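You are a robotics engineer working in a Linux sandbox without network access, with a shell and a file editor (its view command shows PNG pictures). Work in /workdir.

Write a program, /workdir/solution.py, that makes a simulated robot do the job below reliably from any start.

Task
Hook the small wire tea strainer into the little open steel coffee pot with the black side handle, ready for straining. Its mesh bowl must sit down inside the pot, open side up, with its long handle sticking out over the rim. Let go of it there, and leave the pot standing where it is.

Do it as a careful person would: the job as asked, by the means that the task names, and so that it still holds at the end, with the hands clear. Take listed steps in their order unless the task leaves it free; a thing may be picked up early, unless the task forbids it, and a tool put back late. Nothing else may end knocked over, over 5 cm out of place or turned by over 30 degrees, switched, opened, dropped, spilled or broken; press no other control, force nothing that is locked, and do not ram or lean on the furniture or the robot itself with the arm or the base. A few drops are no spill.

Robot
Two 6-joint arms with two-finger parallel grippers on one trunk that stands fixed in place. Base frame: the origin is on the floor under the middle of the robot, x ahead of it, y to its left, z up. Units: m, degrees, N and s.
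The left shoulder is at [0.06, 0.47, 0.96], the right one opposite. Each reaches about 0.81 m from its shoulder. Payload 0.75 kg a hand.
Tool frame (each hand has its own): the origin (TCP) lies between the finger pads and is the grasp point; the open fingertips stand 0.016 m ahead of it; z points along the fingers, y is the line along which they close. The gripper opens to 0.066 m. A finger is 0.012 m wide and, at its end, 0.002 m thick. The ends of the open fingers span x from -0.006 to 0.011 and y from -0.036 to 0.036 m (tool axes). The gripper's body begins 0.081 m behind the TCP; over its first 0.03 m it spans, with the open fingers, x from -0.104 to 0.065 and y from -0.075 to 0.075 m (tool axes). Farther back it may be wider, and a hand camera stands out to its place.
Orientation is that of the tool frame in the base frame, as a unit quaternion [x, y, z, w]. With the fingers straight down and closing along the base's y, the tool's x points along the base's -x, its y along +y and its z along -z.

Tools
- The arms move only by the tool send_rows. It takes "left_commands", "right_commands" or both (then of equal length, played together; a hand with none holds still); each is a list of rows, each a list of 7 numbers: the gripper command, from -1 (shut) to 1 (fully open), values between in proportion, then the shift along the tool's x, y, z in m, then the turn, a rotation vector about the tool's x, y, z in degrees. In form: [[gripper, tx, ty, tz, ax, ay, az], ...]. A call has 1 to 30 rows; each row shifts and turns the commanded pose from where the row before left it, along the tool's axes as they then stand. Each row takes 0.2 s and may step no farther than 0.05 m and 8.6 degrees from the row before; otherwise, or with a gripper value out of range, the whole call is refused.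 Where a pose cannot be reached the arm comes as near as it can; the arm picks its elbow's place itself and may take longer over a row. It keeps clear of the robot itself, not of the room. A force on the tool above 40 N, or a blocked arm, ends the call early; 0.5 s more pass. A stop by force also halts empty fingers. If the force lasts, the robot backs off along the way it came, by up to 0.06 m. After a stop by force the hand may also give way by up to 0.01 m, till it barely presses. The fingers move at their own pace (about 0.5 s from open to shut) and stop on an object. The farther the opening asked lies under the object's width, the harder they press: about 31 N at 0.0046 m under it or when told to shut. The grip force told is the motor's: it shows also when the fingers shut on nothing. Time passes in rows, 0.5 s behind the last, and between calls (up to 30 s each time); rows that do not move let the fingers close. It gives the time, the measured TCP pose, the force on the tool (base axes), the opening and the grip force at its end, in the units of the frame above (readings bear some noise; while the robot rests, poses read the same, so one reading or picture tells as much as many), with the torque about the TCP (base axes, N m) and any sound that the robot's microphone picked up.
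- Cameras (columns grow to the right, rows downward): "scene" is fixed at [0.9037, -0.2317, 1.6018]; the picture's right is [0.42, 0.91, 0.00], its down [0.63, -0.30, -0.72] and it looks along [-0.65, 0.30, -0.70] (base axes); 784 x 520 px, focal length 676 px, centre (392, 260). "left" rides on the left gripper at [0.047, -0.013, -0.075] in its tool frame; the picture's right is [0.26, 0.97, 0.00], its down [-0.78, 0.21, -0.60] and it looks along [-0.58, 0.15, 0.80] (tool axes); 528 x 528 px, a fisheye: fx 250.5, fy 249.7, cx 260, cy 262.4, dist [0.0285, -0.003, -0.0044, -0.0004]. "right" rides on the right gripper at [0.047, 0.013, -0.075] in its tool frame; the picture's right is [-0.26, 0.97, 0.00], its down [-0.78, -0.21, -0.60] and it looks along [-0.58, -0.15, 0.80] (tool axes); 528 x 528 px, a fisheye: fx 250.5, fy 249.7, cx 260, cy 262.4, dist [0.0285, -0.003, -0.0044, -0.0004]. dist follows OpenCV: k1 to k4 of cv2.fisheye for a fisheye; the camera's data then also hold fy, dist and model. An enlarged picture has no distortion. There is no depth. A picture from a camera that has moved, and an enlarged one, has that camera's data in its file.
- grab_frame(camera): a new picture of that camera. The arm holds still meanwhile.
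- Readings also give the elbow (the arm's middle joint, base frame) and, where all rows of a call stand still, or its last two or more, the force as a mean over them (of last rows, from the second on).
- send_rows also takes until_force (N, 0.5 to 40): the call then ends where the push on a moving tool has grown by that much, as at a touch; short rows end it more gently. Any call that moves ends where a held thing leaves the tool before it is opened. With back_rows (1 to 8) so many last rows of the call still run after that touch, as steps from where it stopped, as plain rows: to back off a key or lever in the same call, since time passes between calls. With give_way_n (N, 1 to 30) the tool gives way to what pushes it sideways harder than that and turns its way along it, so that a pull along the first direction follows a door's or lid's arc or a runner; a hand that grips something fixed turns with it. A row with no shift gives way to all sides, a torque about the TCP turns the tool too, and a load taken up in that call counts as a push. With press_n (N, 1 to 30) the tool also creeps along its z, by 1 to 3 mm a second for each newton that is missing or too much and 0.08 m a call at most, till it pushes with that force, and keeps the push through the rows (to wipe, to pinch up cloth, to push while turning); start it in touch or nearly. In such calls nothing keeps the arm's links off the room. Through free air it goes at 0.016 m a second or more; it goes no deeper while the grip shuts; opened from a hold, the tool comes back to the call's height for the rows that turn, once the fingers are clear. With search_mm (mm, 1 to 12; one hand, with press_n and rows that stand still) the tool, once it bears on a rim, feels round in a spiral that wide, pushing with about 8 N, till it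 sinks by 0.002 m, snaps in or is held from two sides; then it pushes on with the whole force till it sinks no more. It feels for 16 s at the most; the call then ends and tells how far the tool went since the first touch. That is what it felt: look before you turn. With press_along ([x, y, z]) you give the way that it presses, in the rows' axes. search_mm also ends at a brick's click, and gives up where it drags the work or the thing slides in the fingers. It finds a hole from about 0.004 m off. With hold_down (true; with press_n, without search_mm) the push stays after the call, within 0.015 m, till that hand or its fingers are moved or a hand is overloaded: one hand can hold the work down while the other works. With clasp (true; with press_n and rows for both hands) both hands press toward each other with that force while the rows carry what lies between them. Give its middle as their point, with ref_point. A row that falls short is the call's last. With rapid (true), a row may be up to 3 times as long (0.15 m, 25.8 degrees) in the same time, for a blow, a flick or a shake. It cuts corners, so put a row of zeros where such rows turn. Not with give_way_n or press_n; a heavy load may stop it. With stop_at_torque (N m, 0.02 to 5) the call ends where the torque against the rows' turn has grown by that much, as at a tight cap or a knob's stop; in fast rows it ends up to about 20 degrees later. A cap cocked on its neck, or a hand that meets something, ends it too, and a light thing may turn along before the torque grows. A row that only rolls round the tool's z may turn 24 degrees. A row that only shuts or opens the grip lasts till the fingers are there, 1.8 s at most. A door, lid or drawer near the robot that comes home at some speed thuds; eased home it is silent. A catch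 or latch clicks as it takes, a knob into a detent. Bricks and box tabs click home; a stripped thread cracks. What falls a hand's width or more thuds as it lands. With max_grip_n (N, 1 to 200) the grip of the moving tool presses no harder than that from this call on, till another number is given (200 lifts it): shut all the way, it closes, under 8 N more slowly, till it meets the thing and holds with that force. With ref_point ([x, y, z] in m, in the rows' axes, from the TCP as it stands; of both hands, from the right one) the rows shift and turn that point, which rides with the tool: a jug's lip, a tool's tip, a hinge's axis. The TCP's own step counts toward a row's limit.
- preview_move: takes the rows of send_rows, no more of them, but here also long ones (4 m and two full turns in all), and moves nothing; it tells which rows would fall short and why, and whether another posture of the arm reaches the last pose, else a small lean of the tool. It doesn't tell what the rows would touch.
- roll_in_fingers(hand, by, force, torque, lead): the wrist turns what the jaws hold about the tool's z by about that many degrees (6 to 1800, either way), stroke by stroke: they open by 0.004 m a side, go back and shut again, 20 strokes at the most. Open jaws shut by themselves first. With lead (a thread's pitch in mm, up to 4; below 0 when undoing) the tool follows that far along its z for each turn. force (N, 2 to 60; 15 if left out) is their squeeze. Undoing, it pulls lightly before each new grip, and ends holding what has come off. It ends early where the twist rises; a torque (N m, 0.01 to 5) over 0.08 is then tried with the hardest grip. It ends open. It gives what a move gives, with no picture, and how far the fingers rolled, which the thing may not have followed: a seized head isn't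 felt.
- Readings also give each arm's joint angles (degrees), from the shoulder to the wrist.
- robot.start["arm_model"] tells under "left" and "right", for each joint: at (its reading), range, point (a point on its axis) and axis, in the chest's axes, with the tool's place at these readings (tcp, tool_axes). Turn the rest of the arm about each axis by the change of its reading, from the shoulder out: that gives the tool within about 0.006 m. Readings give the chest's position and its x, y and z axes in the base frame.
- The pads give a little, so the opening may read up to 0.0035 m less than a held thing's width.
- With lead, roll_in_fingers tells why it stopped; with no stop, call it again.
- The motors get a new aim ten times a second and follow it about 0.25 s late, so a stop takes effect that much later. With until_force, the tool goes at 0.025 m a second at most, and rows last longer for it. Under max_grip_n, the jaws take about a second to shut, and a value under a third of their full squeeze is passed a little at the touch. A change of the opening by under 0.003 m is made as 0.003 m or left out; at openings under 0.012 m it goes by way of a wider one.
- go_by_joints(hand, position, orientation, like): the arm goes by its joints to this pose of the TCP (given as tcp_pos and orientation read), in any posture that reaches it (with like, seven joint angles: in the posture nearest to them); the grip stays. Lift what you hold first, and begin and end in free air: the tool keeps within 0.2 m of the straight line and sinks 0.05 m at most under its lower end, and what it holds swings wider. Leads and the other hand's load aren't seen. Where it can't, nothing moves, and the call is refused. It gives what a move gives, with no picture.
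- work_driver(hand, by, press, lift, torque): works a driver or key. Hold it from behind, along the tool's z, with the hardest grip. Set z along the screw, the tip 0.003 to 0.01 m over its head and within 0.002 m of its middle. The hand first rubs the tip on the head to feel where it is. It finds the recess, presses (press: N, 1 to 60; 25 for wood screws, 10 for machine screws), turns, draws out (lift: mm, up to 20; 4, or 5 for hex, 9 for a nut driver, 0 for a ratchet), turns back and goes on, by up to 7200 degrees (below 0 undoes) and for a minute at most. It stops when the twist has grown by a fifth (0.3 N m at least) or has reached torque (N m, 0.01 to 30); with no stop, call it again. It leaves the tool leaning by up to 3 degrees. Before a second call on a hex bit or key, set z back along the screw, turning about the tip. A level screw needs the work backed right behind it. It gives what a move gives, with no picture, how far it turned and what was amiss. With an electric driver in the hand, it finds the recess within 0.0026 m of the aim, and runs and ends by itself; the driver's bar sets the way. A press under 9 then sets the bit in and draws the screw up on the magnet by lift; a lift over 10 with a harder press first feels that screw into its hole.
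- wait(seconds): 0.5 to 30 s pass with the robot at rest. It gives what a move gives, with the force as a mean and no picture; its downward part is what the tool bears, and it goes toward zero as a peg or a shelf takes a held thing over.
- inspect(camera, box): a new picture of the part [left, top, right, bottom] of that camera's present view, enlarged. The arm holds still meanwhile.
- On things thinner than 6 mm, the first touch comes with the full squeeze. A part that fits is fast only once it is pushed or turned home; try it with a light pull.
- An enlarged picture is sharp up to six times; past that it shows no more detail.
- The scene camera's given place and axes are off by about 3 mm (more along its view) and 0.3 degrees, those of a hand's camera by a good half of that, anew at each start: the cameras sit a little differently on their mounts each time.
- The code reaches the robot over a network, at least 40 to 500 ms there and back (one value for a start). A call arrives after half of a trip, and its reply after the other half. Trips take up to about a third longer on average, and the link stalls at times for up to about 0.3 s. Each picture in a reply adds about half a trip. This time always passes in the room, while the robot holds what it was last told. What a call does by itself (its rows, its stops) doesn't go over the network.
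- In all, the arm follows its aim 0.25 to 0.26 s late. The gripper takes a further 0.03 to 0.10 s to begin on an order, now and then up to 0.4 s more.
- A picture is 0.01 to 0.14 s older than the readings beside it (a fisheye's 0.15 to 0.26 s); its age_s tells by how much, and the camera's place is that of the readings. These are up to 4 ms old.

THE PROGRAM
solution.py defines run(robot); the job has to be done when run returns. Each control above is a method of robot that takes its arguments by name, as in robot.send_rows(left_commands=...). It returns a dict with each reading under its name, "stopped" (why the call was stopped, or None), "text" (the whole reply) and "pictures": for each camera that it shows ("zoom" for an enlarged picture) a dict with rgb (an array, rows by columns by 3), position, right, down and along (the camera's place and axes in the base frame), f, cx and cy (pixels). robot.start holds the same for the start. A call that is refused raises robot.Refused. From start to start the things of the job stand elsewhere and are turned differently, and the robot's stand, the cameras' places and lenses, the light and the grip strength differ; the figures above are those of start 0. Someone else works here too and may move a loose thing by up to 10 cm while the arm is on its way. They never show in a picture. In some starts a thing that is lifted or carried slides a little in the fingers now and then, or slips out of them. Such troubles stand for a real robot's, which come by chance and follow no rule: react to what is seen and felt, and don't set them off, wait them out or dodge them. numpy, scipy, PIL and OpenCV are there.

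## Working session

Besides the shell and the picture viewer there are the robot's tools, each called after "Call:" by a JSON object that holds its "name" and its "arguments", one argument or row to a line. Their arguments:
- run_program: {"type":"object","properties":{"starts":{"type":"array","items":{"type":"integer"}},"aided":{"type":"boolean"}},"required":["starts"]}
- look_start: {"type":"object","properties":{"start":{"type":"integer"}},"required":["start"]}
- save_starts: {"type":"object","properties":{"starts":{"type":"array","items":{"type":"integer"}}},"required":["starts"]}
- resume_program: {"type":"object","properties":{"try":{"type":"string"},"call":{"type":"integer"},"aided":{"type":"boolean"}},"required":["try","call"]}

Start 0 reads:
clock: 0.0
left_tcp_pos: [0.2584, 0.132, 1.1689]
left_orientation: [0.0, 1.0, 0.004, -0.002]
left_contact_force: [0.7, -1.0, 0.6]
left_torque: [0.03, 0.04, -0.01]
left_opening: 0.0659
left_finger_force: 0.1
left_joint angles: [59.6, 12.5, 0.0, 52.1, -0.1, 116.0, 59.6]
left_elbow: [0.1219, 0.3641, 1.2401]
right_tcp_pos: [0.2547, -0.1399, 1.1693]
right_orientation: [-0.001, 1.0, -0.003, -0.003]
right_contact_force: [-0.1, 0.1, 0.8]
right_torque: [0.03, 0.02, 0.05]
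right_opening: 0.0659
right_finger_force: 0.1
right_joint angles: [59.4, 10.3, 0.0, 55.1, 0.1, 115.1, 59.4]
right_elbow: [0.1168, -0.3731, 1.2449]
chest position: [0.0001, 0.0, 0.96]
chest axes: [[1.0, 0.0, 0.0], [0.0, 1.0, 0.0], [0.0, 0.0, 1.0]]
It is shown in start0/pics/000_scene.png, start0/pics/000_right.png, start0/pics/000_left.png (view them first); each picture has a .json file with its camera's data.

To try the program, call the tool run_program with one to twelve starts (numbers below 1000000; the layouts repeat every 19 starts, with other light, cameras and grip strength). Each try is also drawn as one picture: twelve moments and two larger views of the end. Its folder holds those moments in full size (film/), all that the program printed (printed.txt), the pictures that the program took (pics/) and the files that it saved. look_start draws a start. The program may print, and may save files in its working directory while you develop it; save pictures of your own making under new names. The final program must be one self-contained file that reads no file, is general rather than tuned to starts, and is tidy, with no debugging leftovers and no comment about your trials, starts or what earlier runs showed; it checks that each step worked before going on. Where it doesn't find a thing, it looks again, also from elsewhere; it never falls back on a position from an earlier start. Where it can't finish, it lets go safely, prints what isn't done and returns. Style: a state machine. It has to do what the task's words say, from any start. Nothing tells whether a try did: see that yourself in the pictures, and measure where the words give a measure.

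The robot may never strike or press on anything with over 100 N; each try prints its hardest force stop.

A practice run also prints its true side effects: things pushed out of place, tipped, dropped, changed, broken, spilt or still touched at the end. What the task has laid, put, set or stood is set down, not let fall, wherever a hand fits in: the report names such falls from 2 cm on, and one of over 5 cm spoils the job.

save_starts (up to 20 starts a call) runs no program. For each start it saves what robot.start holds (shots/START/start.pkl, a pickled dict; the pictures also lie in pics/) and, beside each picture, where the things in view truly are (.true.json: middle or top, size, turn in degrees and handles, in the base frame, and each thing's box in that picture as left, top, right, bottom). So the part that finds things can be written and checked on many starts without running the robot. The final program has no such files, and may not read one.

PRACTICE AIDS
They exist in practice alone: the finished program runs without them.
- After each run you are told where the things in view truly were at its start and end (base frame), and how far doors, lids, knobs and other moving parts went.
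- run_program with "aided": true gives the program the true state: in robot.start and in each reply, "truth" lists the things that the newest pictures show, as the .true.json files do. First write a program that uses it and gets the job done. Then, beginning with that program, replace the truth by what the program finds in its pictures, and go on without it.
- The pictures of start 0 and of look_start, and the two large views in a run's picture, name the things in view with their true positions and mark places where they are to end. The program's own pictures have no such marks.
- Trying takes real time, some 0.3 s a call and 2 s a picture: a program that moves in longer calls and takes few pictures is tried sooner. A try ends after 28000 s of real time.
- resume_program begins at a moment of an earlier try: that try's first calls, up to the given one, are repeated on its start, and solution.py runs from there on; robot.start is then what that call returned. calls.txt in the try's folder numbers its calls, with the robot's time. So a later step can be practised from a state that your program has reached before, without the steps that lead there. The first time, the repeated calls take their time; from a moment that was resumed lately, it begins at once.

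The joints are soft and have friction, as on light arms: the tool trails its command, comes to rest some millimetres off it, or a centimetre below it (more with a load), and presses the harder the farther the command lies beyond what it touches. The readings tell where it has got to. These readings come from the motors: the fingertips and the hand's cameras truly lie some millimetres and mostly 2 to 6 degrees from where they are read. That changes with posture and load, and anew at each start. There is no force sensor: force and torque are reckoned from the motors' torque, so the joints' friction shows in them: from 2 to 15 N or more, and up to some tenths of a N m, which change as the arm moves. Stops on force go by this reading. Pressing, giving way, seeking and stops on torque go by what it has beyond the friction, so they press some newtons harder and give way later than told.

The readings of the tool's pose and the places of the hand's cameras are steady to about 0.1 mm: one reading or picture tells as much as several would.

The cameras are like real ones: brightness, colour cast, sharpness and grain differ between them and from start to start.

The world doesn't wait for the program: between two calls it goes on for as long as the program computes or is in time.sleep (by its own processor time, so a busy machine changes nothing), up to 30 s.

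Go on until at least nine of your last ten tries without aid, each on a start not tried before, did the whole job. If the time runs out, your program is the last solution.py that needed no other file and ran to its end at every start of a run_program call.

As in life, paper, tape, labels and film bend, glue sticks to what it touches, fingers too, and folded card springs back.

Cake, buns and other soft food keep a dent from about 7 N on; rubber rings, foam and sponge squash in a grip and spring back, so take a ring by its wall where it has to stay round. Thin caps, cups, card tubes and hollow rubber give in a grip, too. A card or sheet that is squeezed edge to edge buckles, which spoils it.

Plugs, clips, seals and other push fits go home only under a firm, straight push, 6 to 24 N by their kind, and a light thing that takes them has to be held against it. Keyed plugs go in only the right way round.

```bash
cd /workdir; ls -laR . | head -50; cat start0/pics/*.json; nproc; free -g; python3 -c "import cv2, scipy, numpy; print(cv2.__version__, scipy.__version__, numpy.__version__)"; pip list 2>/dev/null
```

```text
.:
total 16
drwxr-xr-x  4 agent agent 4096 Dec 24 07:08 .
drwxr-xr-x 22 root  root  4096 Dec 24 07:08 ..
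drwxr-xr-x  2 agent agent 4096 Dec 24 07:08 pics
drwxr-xr-x  3 agent agent 4096 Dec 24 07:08 start0

./pics:
total 8
drwxr-xr-x 2 agent agent 4096 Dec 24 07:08 .
drwxr-xr-x 4 agent agent 4096 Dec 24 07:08 ..

./start0:
total 12
drwxr-xr-x 3 agent agent 4096 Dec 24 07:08 .
drwxr-xr-x 4 agent agent 4096 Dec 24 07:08 ..
drwxr-xr-x 2 agent agent 4096 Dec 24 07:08 pics

./start0/pics:
total 1512
drwxr-xr-x 2 agent agent   4096 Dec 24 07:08 .
drwxr-xr-x 3 agent agent   4096 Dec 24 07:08 ..
-rw-r--r-- 1 agent agent    273 Jan  1  1970 000_left.json
-rw-r--r-- 1 agent agent 419247 Jan  1  1970 000_left.png
-rw-r--r-- 1 agent agent    278 Jan  1  1970 000_right.json
-rw-r--r-- 1 agent agent 420663 Jan  1  1970 000_right.png
-rw-r--r-- 1 agent agent    196 Jan  1  1970 000_scene.json
-rw-r--r-- 1 agent agent 683236 Jan  1  1970 000_scene.png
{"position": [0.2119, 0.1194, 1.245], "right": [-0.2581, 0.966, 0.0094], "down": [0.7769, 0.2018, 0.5964], "along": [0.5742, 0.1613, -0.8026], "f": 250.5, "cx": 260.0, "cy": 262.4, "fy": 249.7, "dist": [0.0285, -0.003, -0.0044, -0.0004], "model": "fisheye", "age_s": 0.224}{"position": [0.2078, -0.1277, 1.2442], "right": [0.2537, 0.9673, -0.0089], "down": [0.7792, -0.1989, 0.5944], "along": [0.5732, -0.1577, -0.8041], "f": 250.5, "cx": 260.0, "cy": 262.4, "fy": 249.7, "dist": [0.0285, -0.003, -0.0044, -0.0004], "model": "fisheye", "age_s": 0.178}{"position": [0.9037, -0.2317, 1.6018], "right": [0.4233, 0.906, 0.0], "down": [0.6326, -0.2956, -0.7158], "along": [-0.6485, 0.303, -0.6983], "f": 676.0, "cx": 392.0, "cy": 260.0, "age_s": 0.052}2
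               total        used        free      shared  buff/cache   available
Mem:               3           0           3           0           0           3
Swap:              0           0           0
4.12.0 1.16.1 2.3.5
```

View /workdir/start0/pics/000_scene.png

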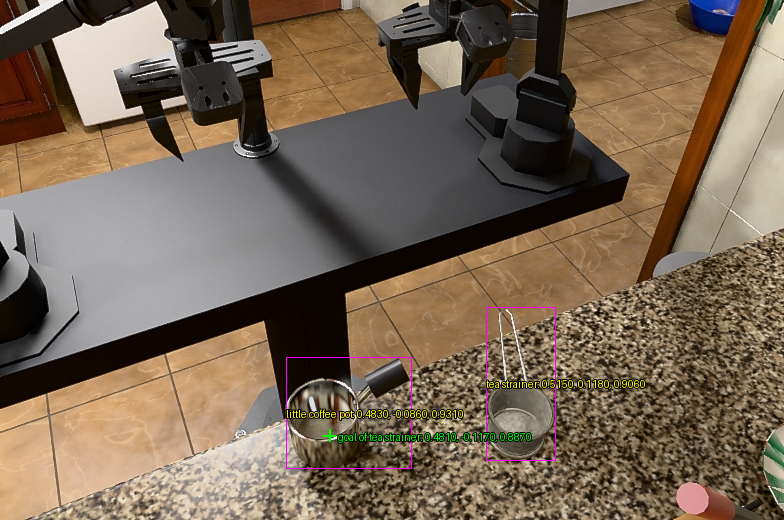

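View /workdir/start0/pics/000_right.png

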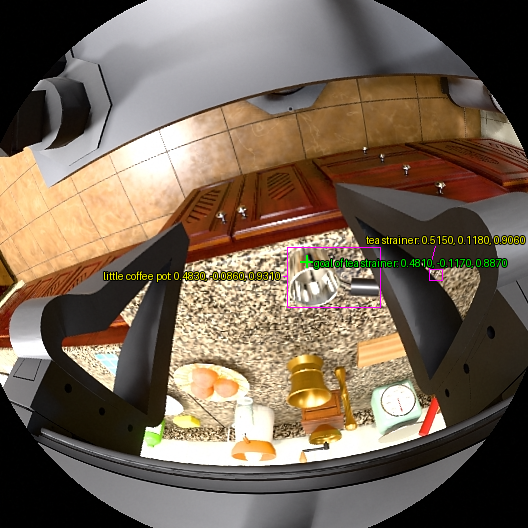

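View /workdir/start0/pics/000_left.png

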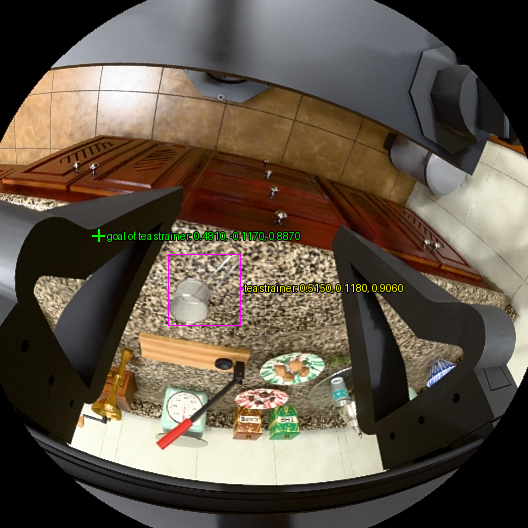

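Call:
{"name": "save_starts", "arguments": {
  "starts": [0,1,2,3,4,5,6,7,8,9,10,11,12,13,14,15,16,17,18]
}}

```text
shots/0: start.pkl, pics/000_scene.true.json, pics/000_right.true.json, pics/000_left.true.json
shots/1: start.pkl, pics/000_scene.true.json, pics/000_right.true.json, pics/000_left.true.json
shots/2: start.pkl, pics/000_scene.true.json, pics/000_right.true.json, pics/000_left.true.json
shots/3: start.pkl, pics/000_scene.true.json, pics/000_right.true.json, pics/000_left.true.json
shots/4: start.pkl, pics/000_scene.true.json, pics/000_right.true.json, pics/000_left.true.json
shots/5: start.pkl, pics/000_scene.true.json, pics/000_right.true.json, pics/000_left.true.json
shots/6: start.pkl, pics/000_scene.true.json, pics/000_right.true.json, pics/000_left.true.json
shots/7: start.pkl, pics/000_scene.true.json, pics/000_right.true.json, pics/000_left.true.json
shots/8: start.pkl, pics/000_scene.true.json, pics/000_right.true.json, pics/000_left.true.json
shots/9: start.pkl, pics/000_scene.true.json, pics/000_right.true.json, pics/000_left.true.json
shots/10: start.pkl, pics/000_scene.true.json, pics/000_right.true.json, pics/000_left.true.json
shots/11: start.pkl, pics/000_scene.true.json, pics/000_right.true.json, pics/000_left.true.json
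shots/12: start.pkl, pics/000_scene.true.json, pics/000_right.true.json, pics/000_left.true.json
shots/13: start.pkl, pics/000_scene.true.json, pics/000_right.true.json, pics/000_left.true.json
shots/14: start.pkl, pics/000_scene.true.json, pics/000_right.true.json, pics/000_left.true.json
shots/15: start.pkl, pics/000_scene.true.json, pics/000_right.true.json, pics/000_left.true.json
shots/16: start.pkl, pics/000_scene.true.json, pics/000_right.true.json, pics/000_left.true.json
shots/17: start.pkl, pics/000_scene.true.json, pics/000_right.true.json, pics/000_left.true.json
shots/18: start.pkl, pics/000_scene.true.json, pics/000_right.true.json, pics/000_left.true.json
```

```bash
cd /workdir; python3 -c "
import pickle, json, cv2, numpy as np
ims=[]
for i in range(19):
    s=pickle.load(open(f'shots/{i}/start.pkl','rb'))
    t=json.load(open(f'shots/{i}/pics/000_scene.true.json'))
    p=s['pictures']['scene']
    print(i,p['position'],p['along'],p['f'],p['rgb'].shape, s['left_tcp_pos'],s['right_tcp_pos'],s['chest position'])
    for th in t['things']: print('    ',th)
    im=p['rgb'][:,:,::-1].copy()
    cv2.putText(im,str(i),(10,30),0,1,(0,255,255),2)
    ims.append(im)
ims.append(ims[0]*0)
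for k in range(5):
    a=ims[4*k:4*k+4]
    cv2.imwrite(f'/tmp/m{k}.png',np.vstack([np.hstack(a[:2]),np.hstack(a[2:])]))
"
```

```text
0 [ 0.9037 -0.2317  1.6018] [-0.6485  0.303  -0.6983] 676.0 (520, 784, 3) [0.2584, 0.132, 1.1689] [0.2547, -0.1399, 1.1693] [0.0001, 0.0, 0.96]
     {'name': 'tea strainer', 'centre': [0.515, 0.118, 0.906], 'size': [0.197, 0.072, 0.053], 'yaw': 155.0, 'tilt': 0, 'foot_top_z': [0.88, 0.933], 'box': [486, 307, 555, 460]}
     {'name': 'coffee pot', 'top': [0.481, -0.117, 0.884], 'size': [0.056, 0.056], 'yaw': 86.0}
     {'name': 'little coffee pot', 'centre': [0.483, -0.086, 0.931], 'size': [0.147, 0.08, 0.102], 'yaw': 86.0, 'tilt': 0, 'foot_top_z': [0.88, 0.982], 'box': [286, 357, 411, 468]}
1 [0.9593 0.0719 1.7756] [-0.6597 -0.1145 -0.7428] 709.2 (520, 784, 3) [0.2724, 0.2272, 1.1696] [0.3008, -0.4699, 1.1583] [-0.0001, -0.0001, 0.9598]
     {'name': 'tea strainer', 'centre': [0.44, 0.303, 0.906], 'size': [0.197, 0.072, 0.053], 'yaw': 95.0, 'tilt': 0, 'foot_top_z': [0.88, 0.933], 'box': [550, 391, 704, 458]}
     {'name': 'coffee pot', 'top': [0.437, 0.039, 0.884], 'size': [0.056, 0.056], 'yaw': -2.0}
     {'name': 'little coffee pot', 'centre': [0.468, 0.038, 0.931], 'size': [0.147, 0.08, 0.102], 'yaw': -2.0, 'tilt': 0, 'foot_top_z': [0.88, 0.982], 'box': [403, 358, 465, 449]}
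2 [ 0.7089 -0.4047  1.702 ] [-0.3899  0.5007 -0.7728] 540.8 (520, 784, 3) [0.3002, 0.4698, 1.1666] [0.2553, -0.1379, 1.1692] [-0.0001, 0.0001, 0.96]
     {'name': 'tea strainer', 'centre': [0.528, 0.109, 0.906], 'size': [0.197, 0.072, 0.053], 'yaw': 154.0, 'tilt': 0, 'foot_top_z': [0.88, 0.933], 'box': [462, 273, 536, 376]}
     {'name': 'coffee pot', 'top': [0.512, -0.153, 0.884], 'size': [0.056, 0.056], 'yaw': 105.0}
     {'name': 'little coffee pot', 'centre': [0.504, -0.123, 0.931], 'size': [0.147, 0.08, 0.102], 'yaw': 105.0, 'tilt': 0, 'foot_top_z': [0.88, 0.982], 'box': [360, 353, 424, 465]}
3 [ 0.9042 -0.038   1.6926] [-0.6086  0.1001 -0.7871] 556.3 (520, 784, 3) [0.3043, 0.1823, 1.1684] [0.2697, -0.107, 1.1686] [-0.0, 0.0002, 0.9599]
     {'name': 'tea strainer', 'centre': [0.575, 0.14, 0.906], 'size': [0.197, 0.072, 0.053], 'yaw': 141.0, 'tilt': 0, 'foot_top_z': [0.88, 0.933], 'box': [429, 341, 503, 464]}
     {'name': 'coffee pot', 'top': [0.438, -0.034, 0.884], 'size': [0.056, 0.056], 'yaw': -95.0}
     {'name': 'little coffee pot', 'centre': [0.435, -0.065, 0.931], 'size': [0.147, 0.08, 0.102], 'yaw': -95.0, 'tilt': 0, 'foot_top_z': [0.88, 0.982], 'box': [278, 302, 373, 366]}
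4 [0.9581 0.2985 1.675 ] [-0.6174 -0.331  -0.7136] 663.1 (520, 784, 3) [0.2791, 0.2183, 1.1698] [0.3003, -0.4702, 1.1582] [0.0002, -0.0, 0.96]
     {'name': 'tea strainer', 'centre': [0.485, 0.26, 0.906], 'size': [0.197, 0.072, 0.053], 'yaw': 28.0, 'tilt': 0, 'foot_top_z': [0.88, 0.933], 'box': [502, 359, 562, 500]}
     {'name': 'little coffee pot', 'centre': [0.549, -0.043, 0.931], 'size': [0.147, 0.08, 0.102], 'yaw': -48.0, 'tilt': 0, 'foot_top_z': [0.88, 0.982], 'box': [253, 333, 364, 408]}
5 [0.9113 0.3851 1.4917] [-0.698  -0.4453 -0.5607] 609.9 (520, 784, 3) [0.2601, 0.1274, 1.1694] [0.2691, -0.109, 1.1682] [-0.0, -0.0001, 0.96]
     {'name': 'tea strainer', 'centre': [0.532, 0.156, 0.906], 'size': [0.197, 0.072, 0.053], 'yaw': 88.0, 'tilt': 0, 'foot_top_z': [0.88, 0.933], 'box': [323, 405, 479, 500]}
     {'name': 'coffee pot', 'top': [0.448, -0.029, 0.884], 'size': [0.056, 0.056], 'yaw': -46.0}
     {'name': 'little coffee pot', 'centre': [0.47, -0.052, 0.931], 'size': [0.147, 0.08, 0.102], 'yaw': -46.0, 'tilt': 0, 'foot_top_z': [0.88, 0.982], 'box': [235, 325, 348, 400]}
6 [ 0.9014 -0.0379  1.7695] [-0.5797 -0.0856 -0.8103] 622.2 (520, 784, 3) [0.2964, 0.1945, 1.1689] [0.3004, -0.47, 1.1585] [-0.0001, -0.0, 0.96]
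     {'name': 'tea strainer', 'centre': [0.511, 0.163, 0.906], 'size': [0.197, 0.072, 0.053], 'yaw': 20.0, 'tilt': 0, 'foot_top_z': [0.88, 0.933], 'box': [527, 338, 601, 467]}
     {'name': 'coffee pot', 'top': [0.441, -0.041, 0.884], 'size': [0.056, 0.056], 'yaw': -92.0}
     {'name': 'little coffee pot', 'centre': [0.44, -0.072, 0.931], 'size': [0.147, 0.08, 0.102], 'yaw': -92.0, 'tilt': 0, 'foot_top_z': [0.88, 0.982], 'box': [366, 308, 463, 378]}
7 [0.909  0.2496 1.8293] [-0.5462 -0.2527 -0.7986] 655.1 (520, 784, 3) [0.3087, 0.1764, 1.1691] [0.3007, -0.4704, 1.1578] [-0.0001, -0.0, 0.9602]
     {'name': 'tea strainer', 'centre': [0.52, 0.325, 0.906], 'size': [0.197, 0.072, 0.053], 'yaw': 86.0, 'tilt': 0, 'foot_top_z': [0.88, 0.933], 'box': [490, 420, 630, 503]}
     {'name': 'coffee pot', 'top': [0.47, -0.124, 0.884], 'size': [0.056, 0.056], 'yaw': 166.0}
     {'name': 'little coffee pot', 'centre': [0.44, -0.116, 0.931], 'size': [0.147, 0.08, 0.102], 'yaw': 166.0, 'tilt': 0, 'foot_top_z': [0.88, 0.982], 'box': [270, 263, 345, 359]}
     {'name': 'nutcracker lever', 'centre': [0.74, 0.184, 1.054], 'handles': [[0.74, 0.132, 1.116]], 'moves': 'turns', 'axis': [1.0, 0.0, 0.0], 'pivot': [0.74, 0.28, 0.94], 'now': -49.9, 'shut_open': [-50.0, 18.0], 'box': [333, 491, 380, 520]}
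8 [0.9099 0.6174 1.6008] [-0.522  -0.5901 -0.6159] 594.9 (520, 784, 3) [0.2867, 0.2089, 1.1695] [0.3004, -0.4699, 1.1582] [-0.0001, 0.0001, 0.9599]
     {'name': 'tea strainer', 'centre': [0.525, 0.358, 0.906], 'size': [0.197, 0.072, 0.053], 'yaw': 161.0, 'tilt': 0, 'foot_top_z': [0.88, 0.933], 'box': [406, 432, 545, 520]}
9 [1.1249 0.1276 1.4678] [-0.8477 -0.0433 -0.5287] 623.2 (520, 784, 3) [0.2607, 0.1278, 1.1693] [0.276, -0.0898, 1.1687] [-0.0001, -0.0, 0.9599]
     {'name': 'tea strainer', 'centre': [0.625, 0.174, 0.906], 'size': [0.197, 0.072, 0.053], 'yaw': 76.0, 'tilt': 0, 'foot_top_z': [0.88, 0.933], 'box': [362, 393, 534, 470]}
     {'name': 'little coffee pot', 'centre': [0.498, -0.055, 0.931], 'size': [0.147, 0.08, 0.102], 'yaw': -162.0, 'tilt': 0, 'foot_top_z': [0.88, 0.982], 'box': [241, 290, 309, 416]}
10 [ 0.9316 -0.1648  1.6072] [-0.656   0.2647 -0.7068] 683.2 (520, 784, 3) [0.2577, 0.135, 1.169] [0.2732, -0.0982, 1.1688] [-0.0001, -0.0001, 0.96]
     {'name': 'tea strainer', 'centre': [0.466, 0.209, 0.906], 'size': [0.197, 0.072, 0.053], 'yaw': -167.0, 'tilt': 0, 'foot_top_z': [0.88, 0.933], 'box': [479, 271, 594, 394]}
     {'name': 'coffee pot', 'top': [0.498, -0.1, 0.884], 'size': [0.056, 0.056], 'yaw': 176.0}
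     {'name': 'little coffee pot', 'centre': [0.467, -0.098, 0.931], 'size': [0.147, 0.08, 0.102], 'yaw': 176.0, 'tilt': 0, 'foot_top_z': [0.88, 0.982], 'box': [265, 321, 341, 466]}
11 [ 0.5996 -0.5553  1.5584] [-0.2116  0.7161 -0.6652] 659.6 (520, 784, 3) [0.2994, 0.1905, 1.1685] [0.2709, -0.1038, 1.1686] [-0.0, 0.0001, 0.9601]
     {'name': 'tea strainer', 'centre': [0.49, 0.217, 0.906], 'size': [0.197, 0.072, 0.053], 'yaw': 147.0, 'tilt': 0, 'foot_top_z': [0.88, 0.933], 'box': [426, 200, 527, 293]}
     {'name': 'little coffee pot', 'centre': [0.588, -0.108, 0.931], 'size': [0.147, 0.08, 0.102], 'yaw': -128.0, 'tilt': 0, 'foot_top_z': [0.88, 0.982], 'box': [442, 373, 557, 464]}
12 [1.0142 0.0967 1.7864] [-0.6333 -0.1209 -0.7644] 686.2 (520, 784, 3) [0.2918, 0.2014, 1.1693] [0.3006, -0.4707, 1.1582] [0.0, -0.0001, 0.9601]
     {'name': 'tea strainer', 'centre': [0.52, 0.314, 0.906], 'size': [0.197, 0.072, 0.053], 'yaw': 136.0, 'tilt': 0, 'foot_top_z': [0.88, 0.933], 'box': [547, 378, 660, 480]}
     {'name': 'coffee pot', 'top': [0.457, 0.039, 0.884], 'size': [0.056, 0.056], 'yaw': -134.0}
     {'name': 'little coffee pot', 'centre': [0.435, 0.016, 0.931], 'size': [0.147, 0.08, 0.102], 'yaw': -134.0, 'tilt': 0, 'foot_top_z': [0.88, 0.982], 'box': [375, 280, 451, 386]}
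13 [0.9842 0.0117 1.6765] [-0.6698  0.0226 -0.7422] 657.0 (520, 784, 3) [0.2639, 0.1205, 1.1691] [0.2698, -0.1071, 1.1687] [0.0001, -0.0001, 0.9599]
     {'name': 'tea strainer', 'centre': [0.595, 0.164, 0.906], 'size': [0.197, 0.072, 0.053], 'yaw': -100.0, 'tilt': 0, 'foot_top_z': [0.88, 0.933], 'box': [428, 399, 587, 471]}
     {'name': 'coffee pot', 'top': [0.522, -0.161, 0.884], 'size': [0.056, 0.056], 'yaw': -37.0}
     {'name': 'little coffee pot', 'centre': [0.547, -0.18, 0.931], 'size': [0.147, 0.08, 0.102], 'yaw': -37.0, 'tilt': 0, 'foot_top_z': [0.88, 0.982], 'box': [178, 345, 285, 430]}
14 [ 0.6001 -0.5738  1.4649] [-0.2656  0.7744 -0.5742] 648.1 (520, 784, 3) [0.2699, 0.1081, 1.1687] [0.2732, -0.0986, 1.169] [0.0002, 0.0, 0.9602]
     {'name': 'tea strainer', 'centre': [0.549, 0.188, 0.906], 'size': [0.197, 0.072, 0.053], 'yaw': 109.0, 'tilt': 0, 'foot_top_z': [0.88, 0.933], 'box': [511, 229, 572, 341]}
     {'name': 'little coffee pot', 'centre': [0.505, -0.058, 0.931], 'size': [0.147, 0.08, 0.102], 'yaw': 114.0, 'tilt': 0, 'foot_top_z': [0.88, 0.982], 'box': [427, 309, 505, 462]}
15 [0.7679 0.4753 1.6475] [-0.4192 -0.5612 -0.7137] 614.8 (520, 784, 3) [0.2737, 0.0991, 1.169] [0.2743, -0.0944, 1.1687] [0.0, 0.0001, 0.96]
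     {'name': 'tea strainer', 'centre': [0.58, 0.136, 0.906], 'size': [0.197, 0.072, 0.053], 'yaw': 115.0, 'tilt': 0, 'foot_top_z': [0.88, 0.933], 'box': [277, 392, 418, 474]}
     {'name': 'little coffee pot', 'centre': [0.454, -0.05, 0.931], 'size': [0.147, 0.08, 0.102], 'yaw': 160.0, 'tilt': 0, 'foot_top_z': [0.88, 0.982], 'box': [300, 267, 396, 348]}
16 [ 0.9571 -0.2064  1.7394] [-0.6118  0.0653 -0.7883] 714.3 (520, 784, 3) [0.2603, 0.1284, 1.1695] [0.3007, -0.4702, 1.1585] [0.0001, 0.0, 0.9602]
     {'name': 'tea strainer', 'centre': [0.486, 0.136, 0.906], 'size': [0.197, 0.072, 0.053], 'yaw': 79.0, 'tilt': 0, 'foot_top_z': [0.88, 0.933], 'box': [525, 312, 678, 378]}
     {'name': 'coffee pot', 'top': [0.586, -0.045, 0.884], 'size': [0.056, 0.056], 'yaw': -85.0}
17 [ 0.7622 -0.2841  1.7031] [-0.4026  0.38   -0.8328] 668.4 (520, 784, 3) [0.2562, 0.1368, 1.1691] [0.2705, -0.1047, 1.1686] [-0.0002, 0.0003, 0.9601]
     {'name': 'tea strainer', 'centre': [0.536, 0.147, 0.906], 'size': [0.197, 0.072, 0.053], 'yaw': -146.0, 'tilt': 0, 'foot_top_z': [0.88, 0.933], 'box': [441, 278, 589, 346]}
     {'name': 'coffee pot', 'top': [0.543, -0.104, 0.884], 'size': [0.056, 0.056], 'yaw': 86.0}
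     {'name': 'little coffee pot', 'centre': [0.545, -0.073, 0.931], 'size': [0.147, 0.08, 0.102], 'yaw': 86.0, 'tilt': 0, 'foot_top_z': [0.88, 0.982], 'box': [341, 354, 450, 471]}
18 [ 0.9829 -0.6281  1.5474] [-0.6555  0.5491 -0.5185] 714.3 (520, 784, 3) [0.2621, 0.1255, 1.1693] [0.3005, -0.4702, 1.1582] [0.0002, 0.0001, 0.9602]
     {'name': 'tea strainer', 'centre': [0.591, 0.215, 0.906], 'size': [0.197, 0.072, 0.053], 'yaw': 108.0, 'tilt': 0, 'foot_top_z': [0.88, 0.933], 'box': [621, 290, 684, 389]}
     {'name': 'little coffee pot', 'centre': [0.573, -0.04, 0.931], 'size': [0.147, 0.08, 0.102], 'yaw': -40.0, 'tilt': 0, 'foot_top_z': [0.88, 0.982], 'box': [502, 348, 569, 425]}
```

View /tmp/m0.png

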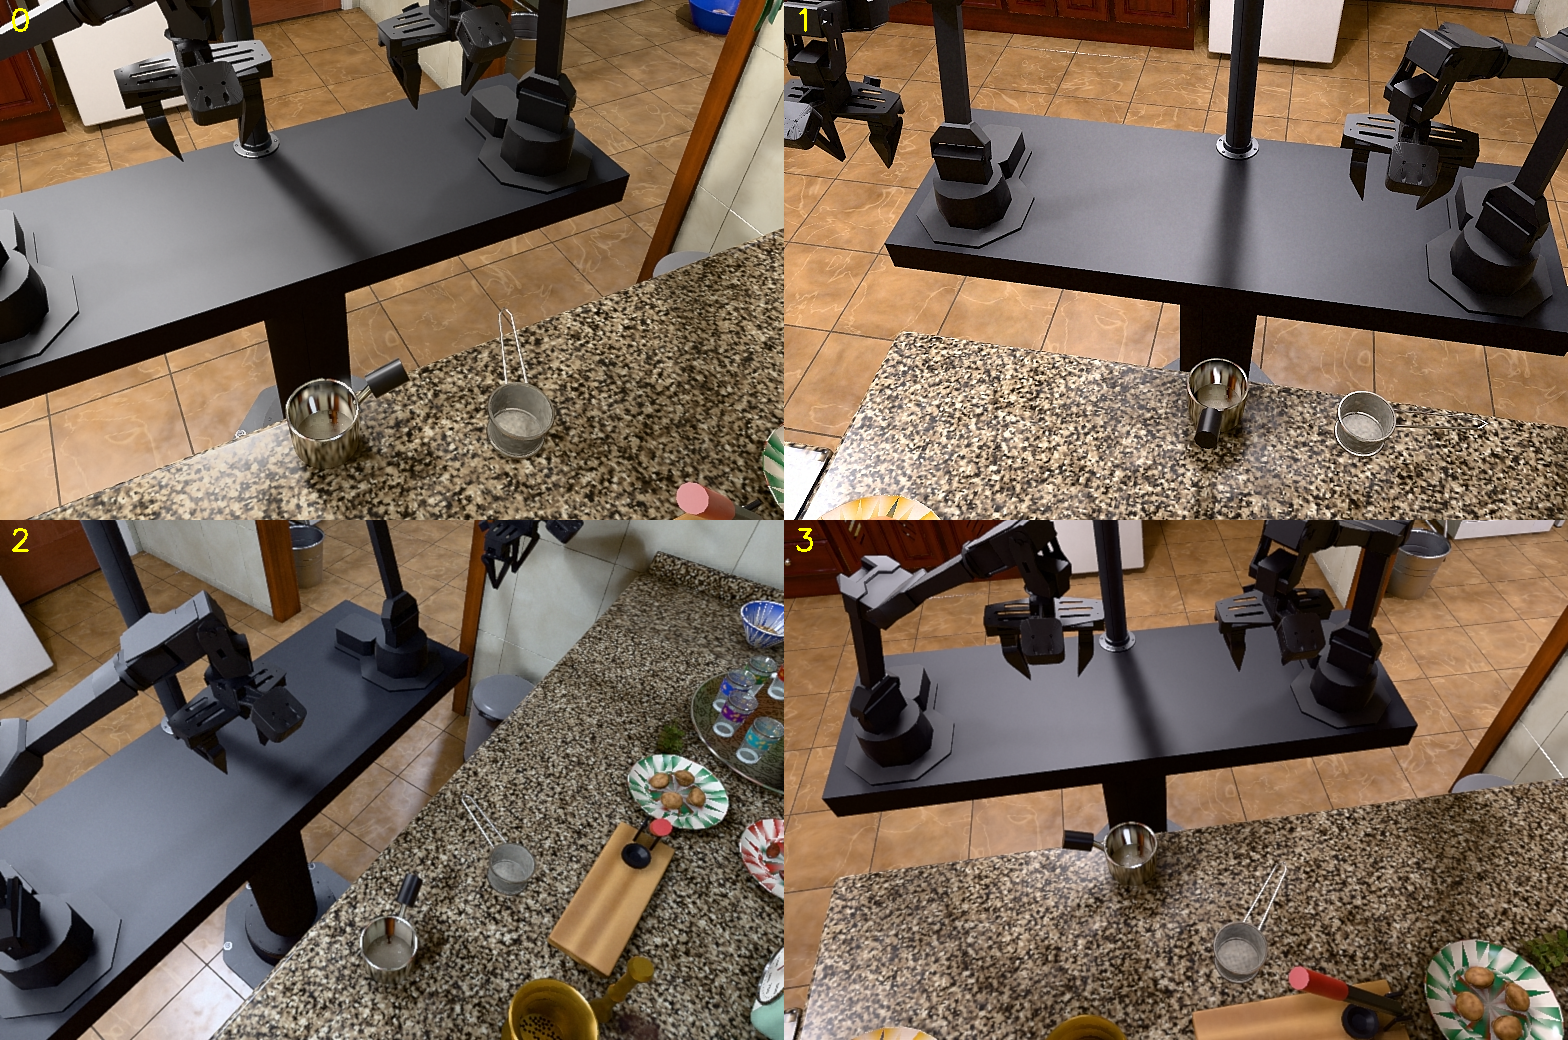

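View /tmp/m1.png

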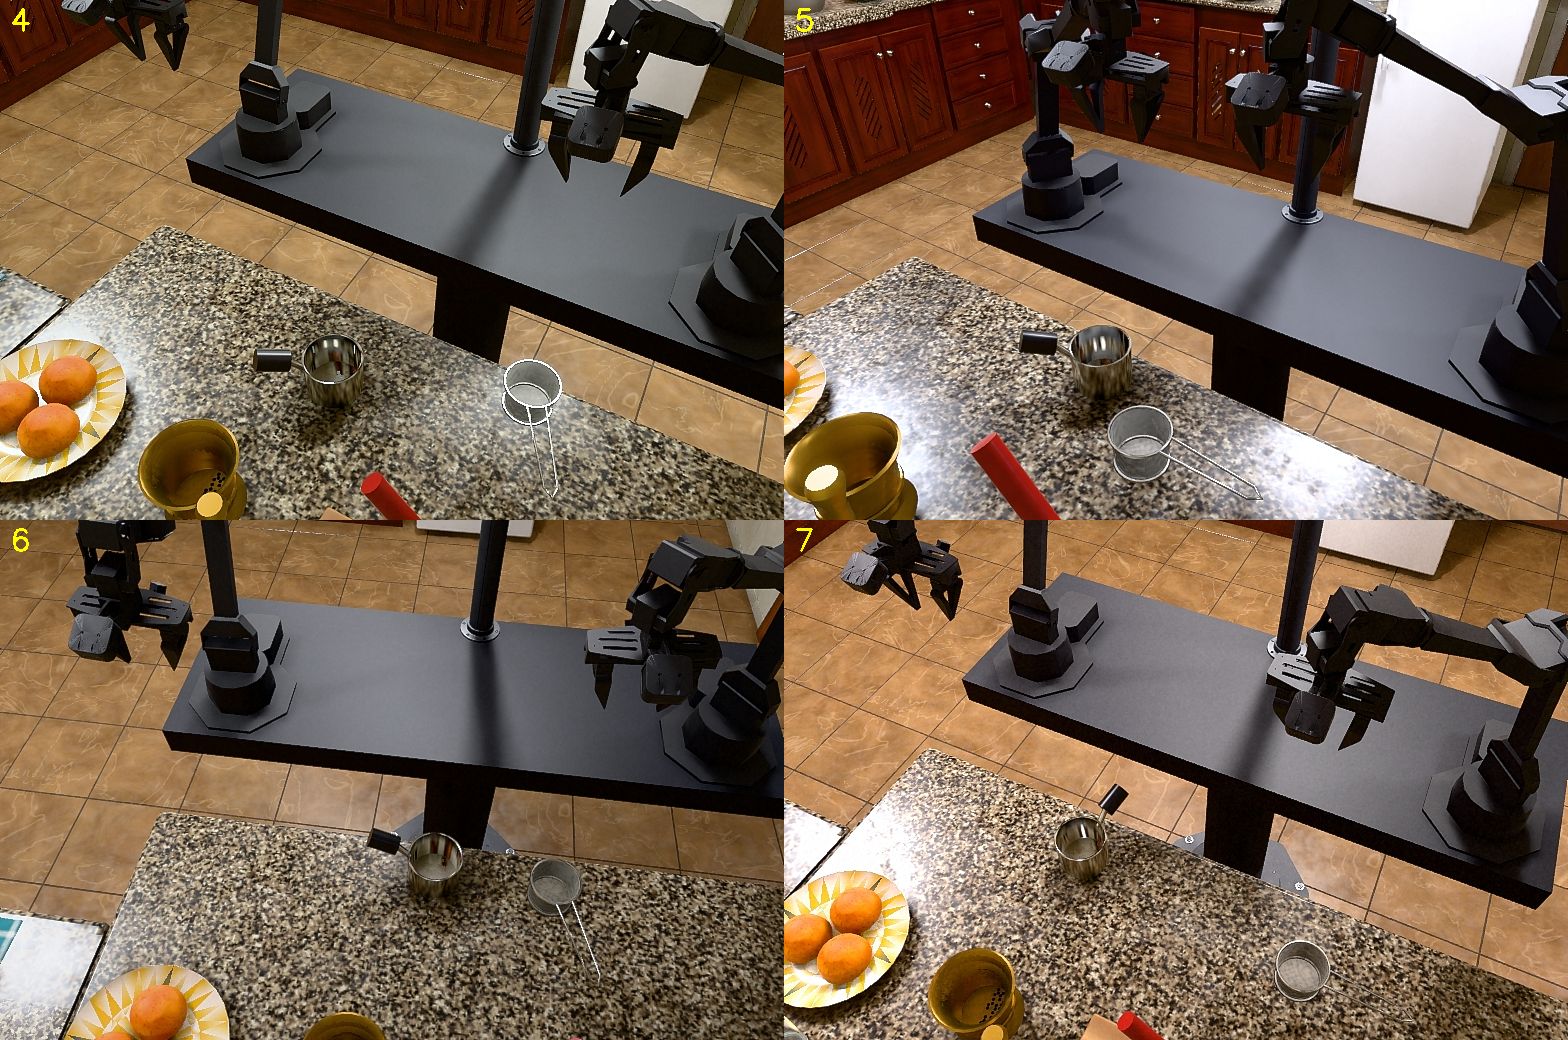

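View /tmp/m2.png

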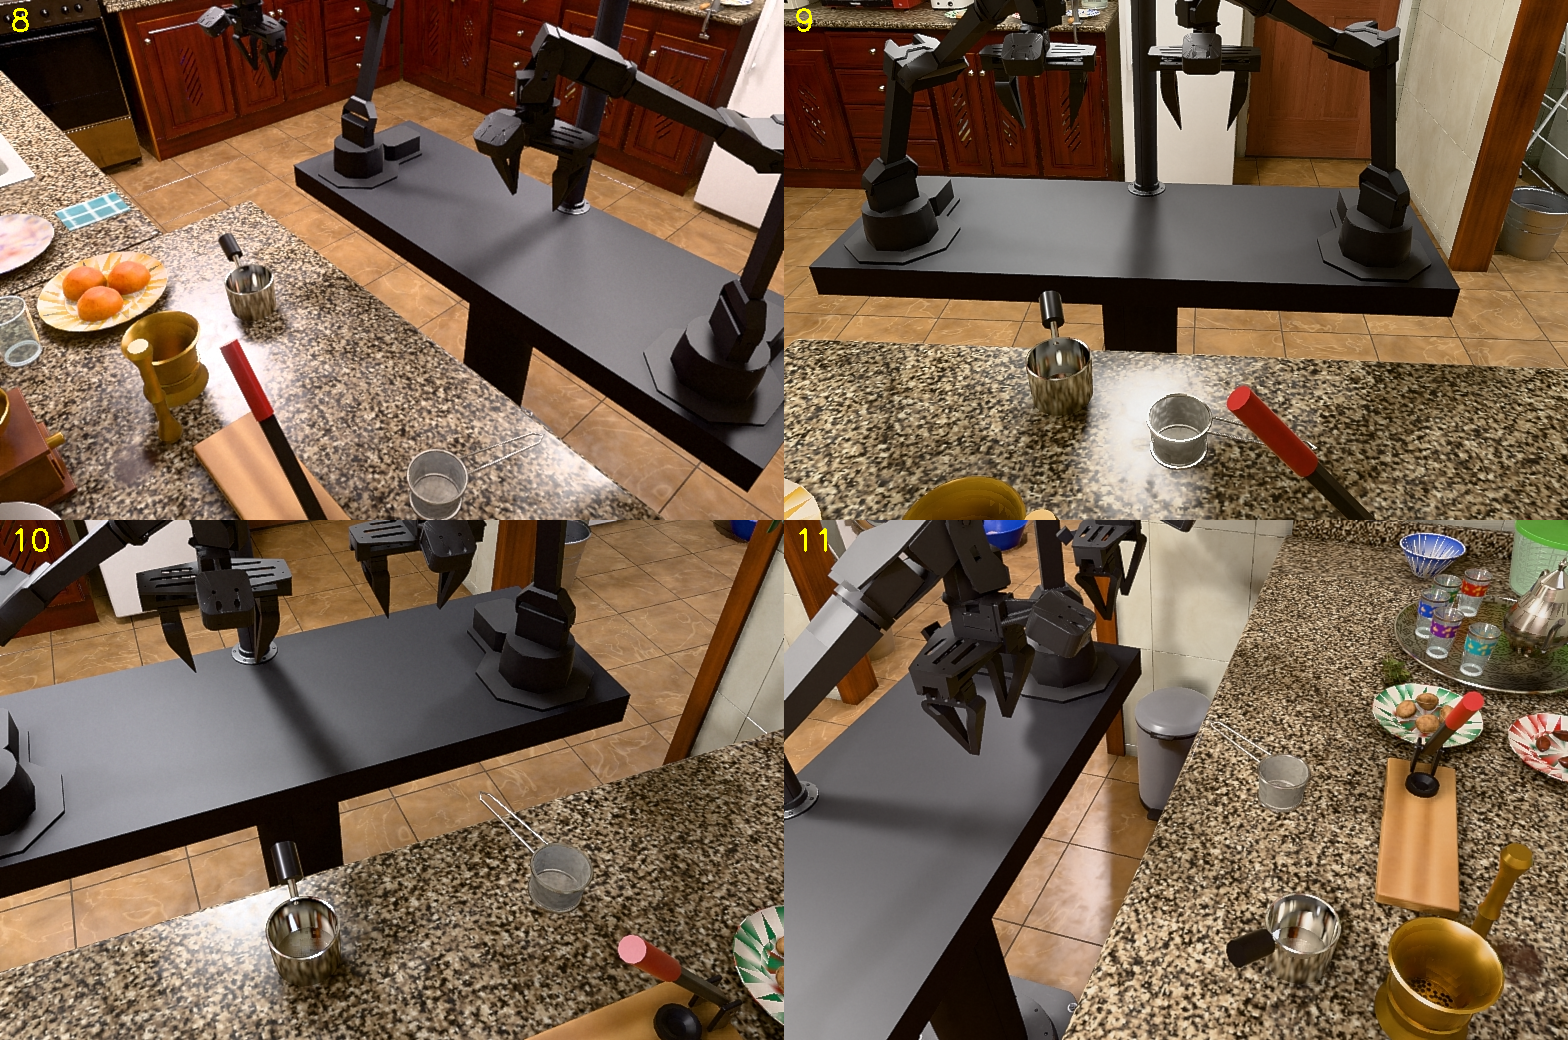

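View /tmp/m3.png

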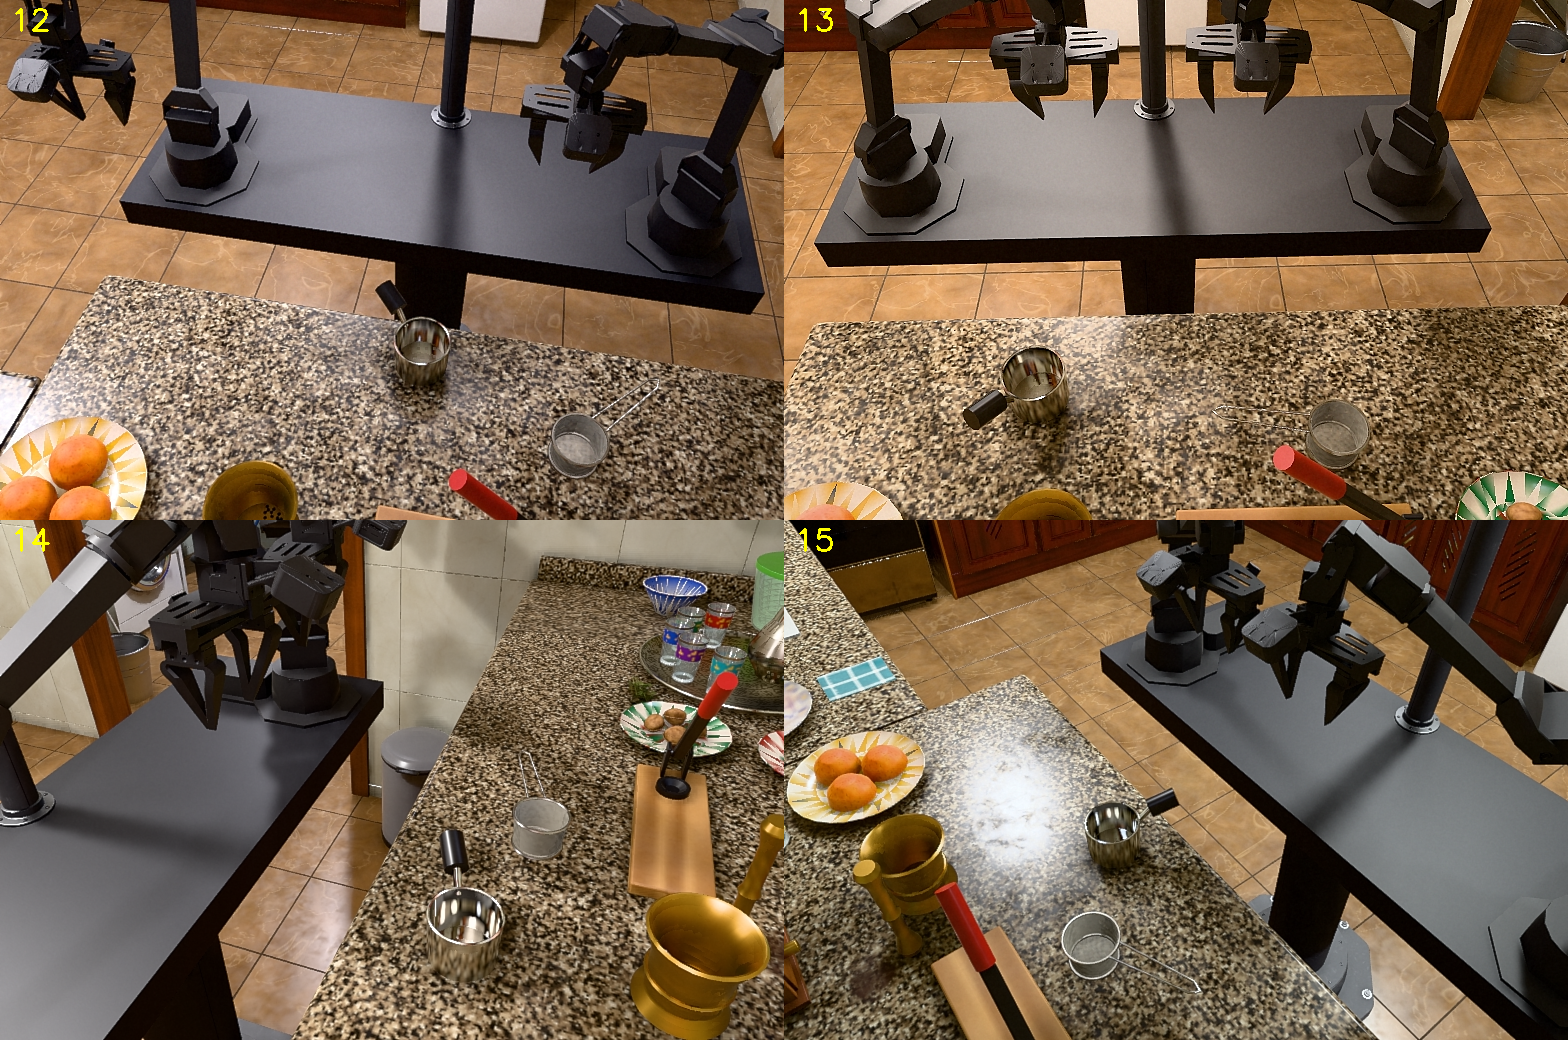

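View /tmp/m4.png

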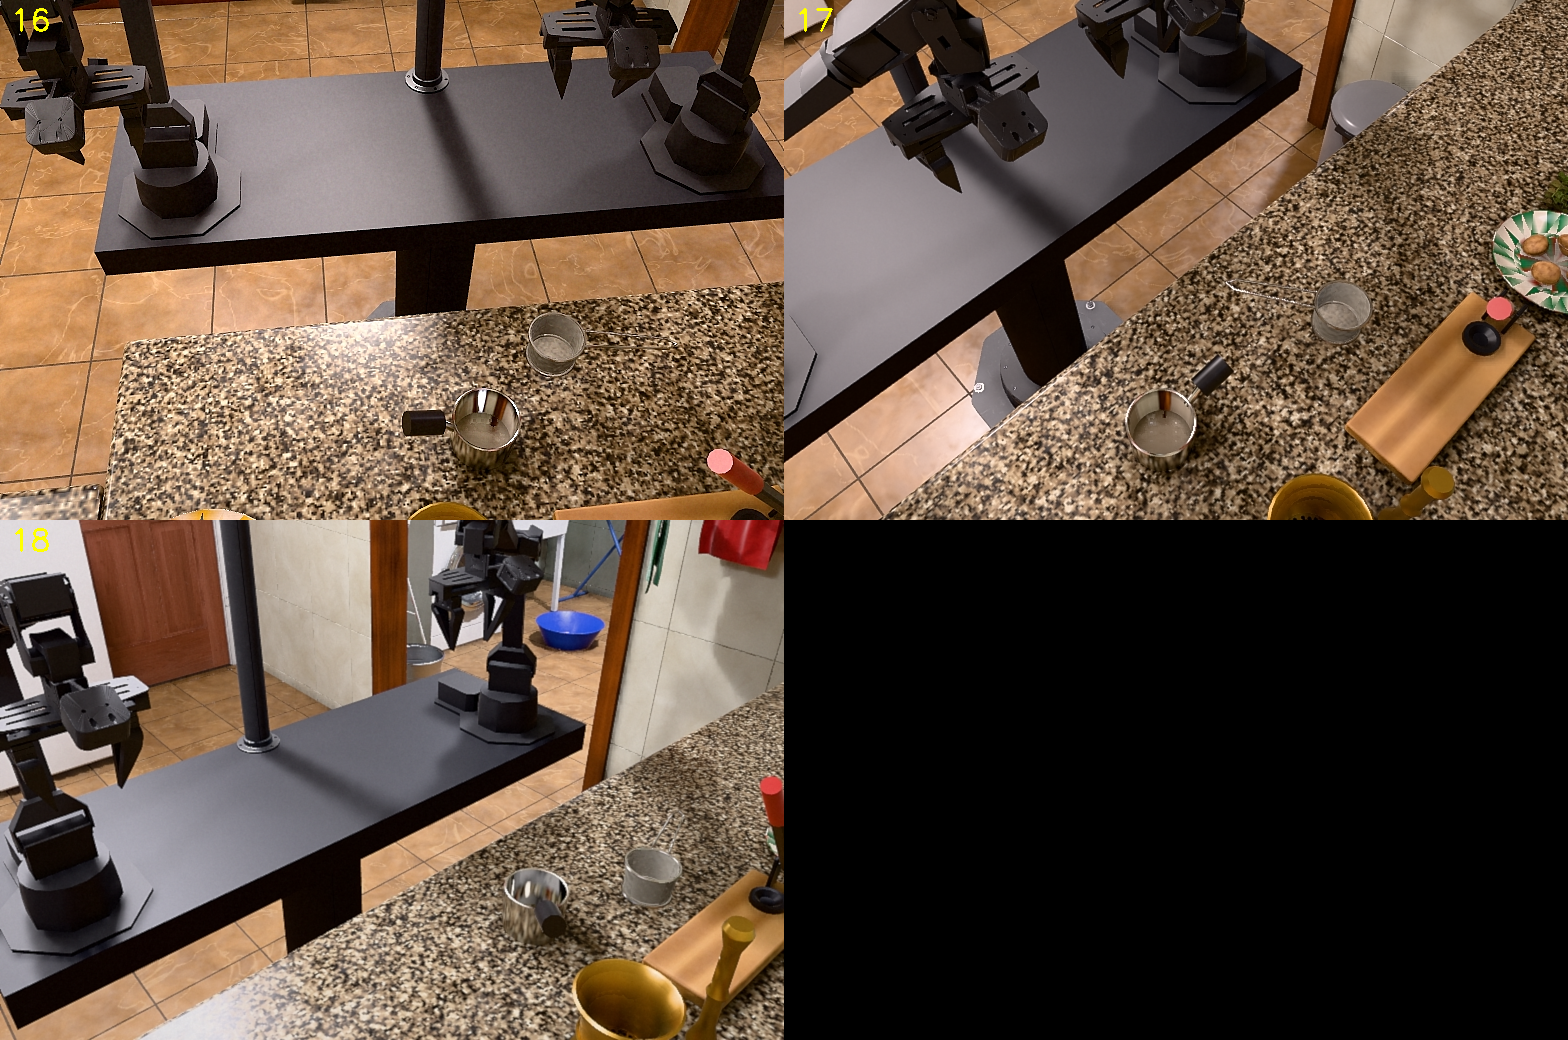

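```bash
cd /workdir; cat > solution.py <<'EOF'
import numpy as np, pickle
from scipy.spatial.transform import Rotation as Rot

def run(robot):
    tr = {t['name']: t for t in robot.start['truth']}
    print(robot.start['truth'])
    for n in ('tea strainer', 'little coffee pot'):
        b = tr[n].get('box')
        print(n, b)
    import json
    p = robot.start['pictures']['scene']
    def proj(X):
        d = np.array(X) - p['position']
        return p['cx'] + p['f'] * d @ p['right'] / (d @ p['along']), p['cy'] + p['f'] * d @ p['down'] / (d @ p['along'])
    for n in ('tea strainer', 'little coffee pot'):
        u, v = proj(tr[n]['centre'])
        r = robot.inspect(camera='scene', box=[int(u-90), int(v-90), int(u+90), int(min(520,v+90))])
        print(r['text'])
        print({k: (x.shape if k == 'rgb' else x) for k, x in r['pictures']['zoom'].items()})
    r = robot.inspect(camera='left', box=[150, 230, 270, 350])
    print({k: (x.shape if k == 'rgb' else x) for k, x in r['pictures']['zoom'].items()})
    r = robot.send_rows(left_commands=[[1, -0.04, 0, 0.02, 0, 0, 0]] * 5)
    print(r['text'], r['pictures'].keys())
    r = robot.grab_frame(camera='left')
    print(r['text'], r['pictures'].keys())
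    r = robot.inspect(camera='left', box=[100, 60, 400, 360])
    print(r['text'], {k: (x.shape if k == 'rgb' else x) for k, x in r['pictures']['zoom'].items()})
    r = robot.preview_move(left_commands=[[1, -0.5, 0, 0.0, 0, 0, 0]])
    print(r)
EOF
```

```text
(no output)
```

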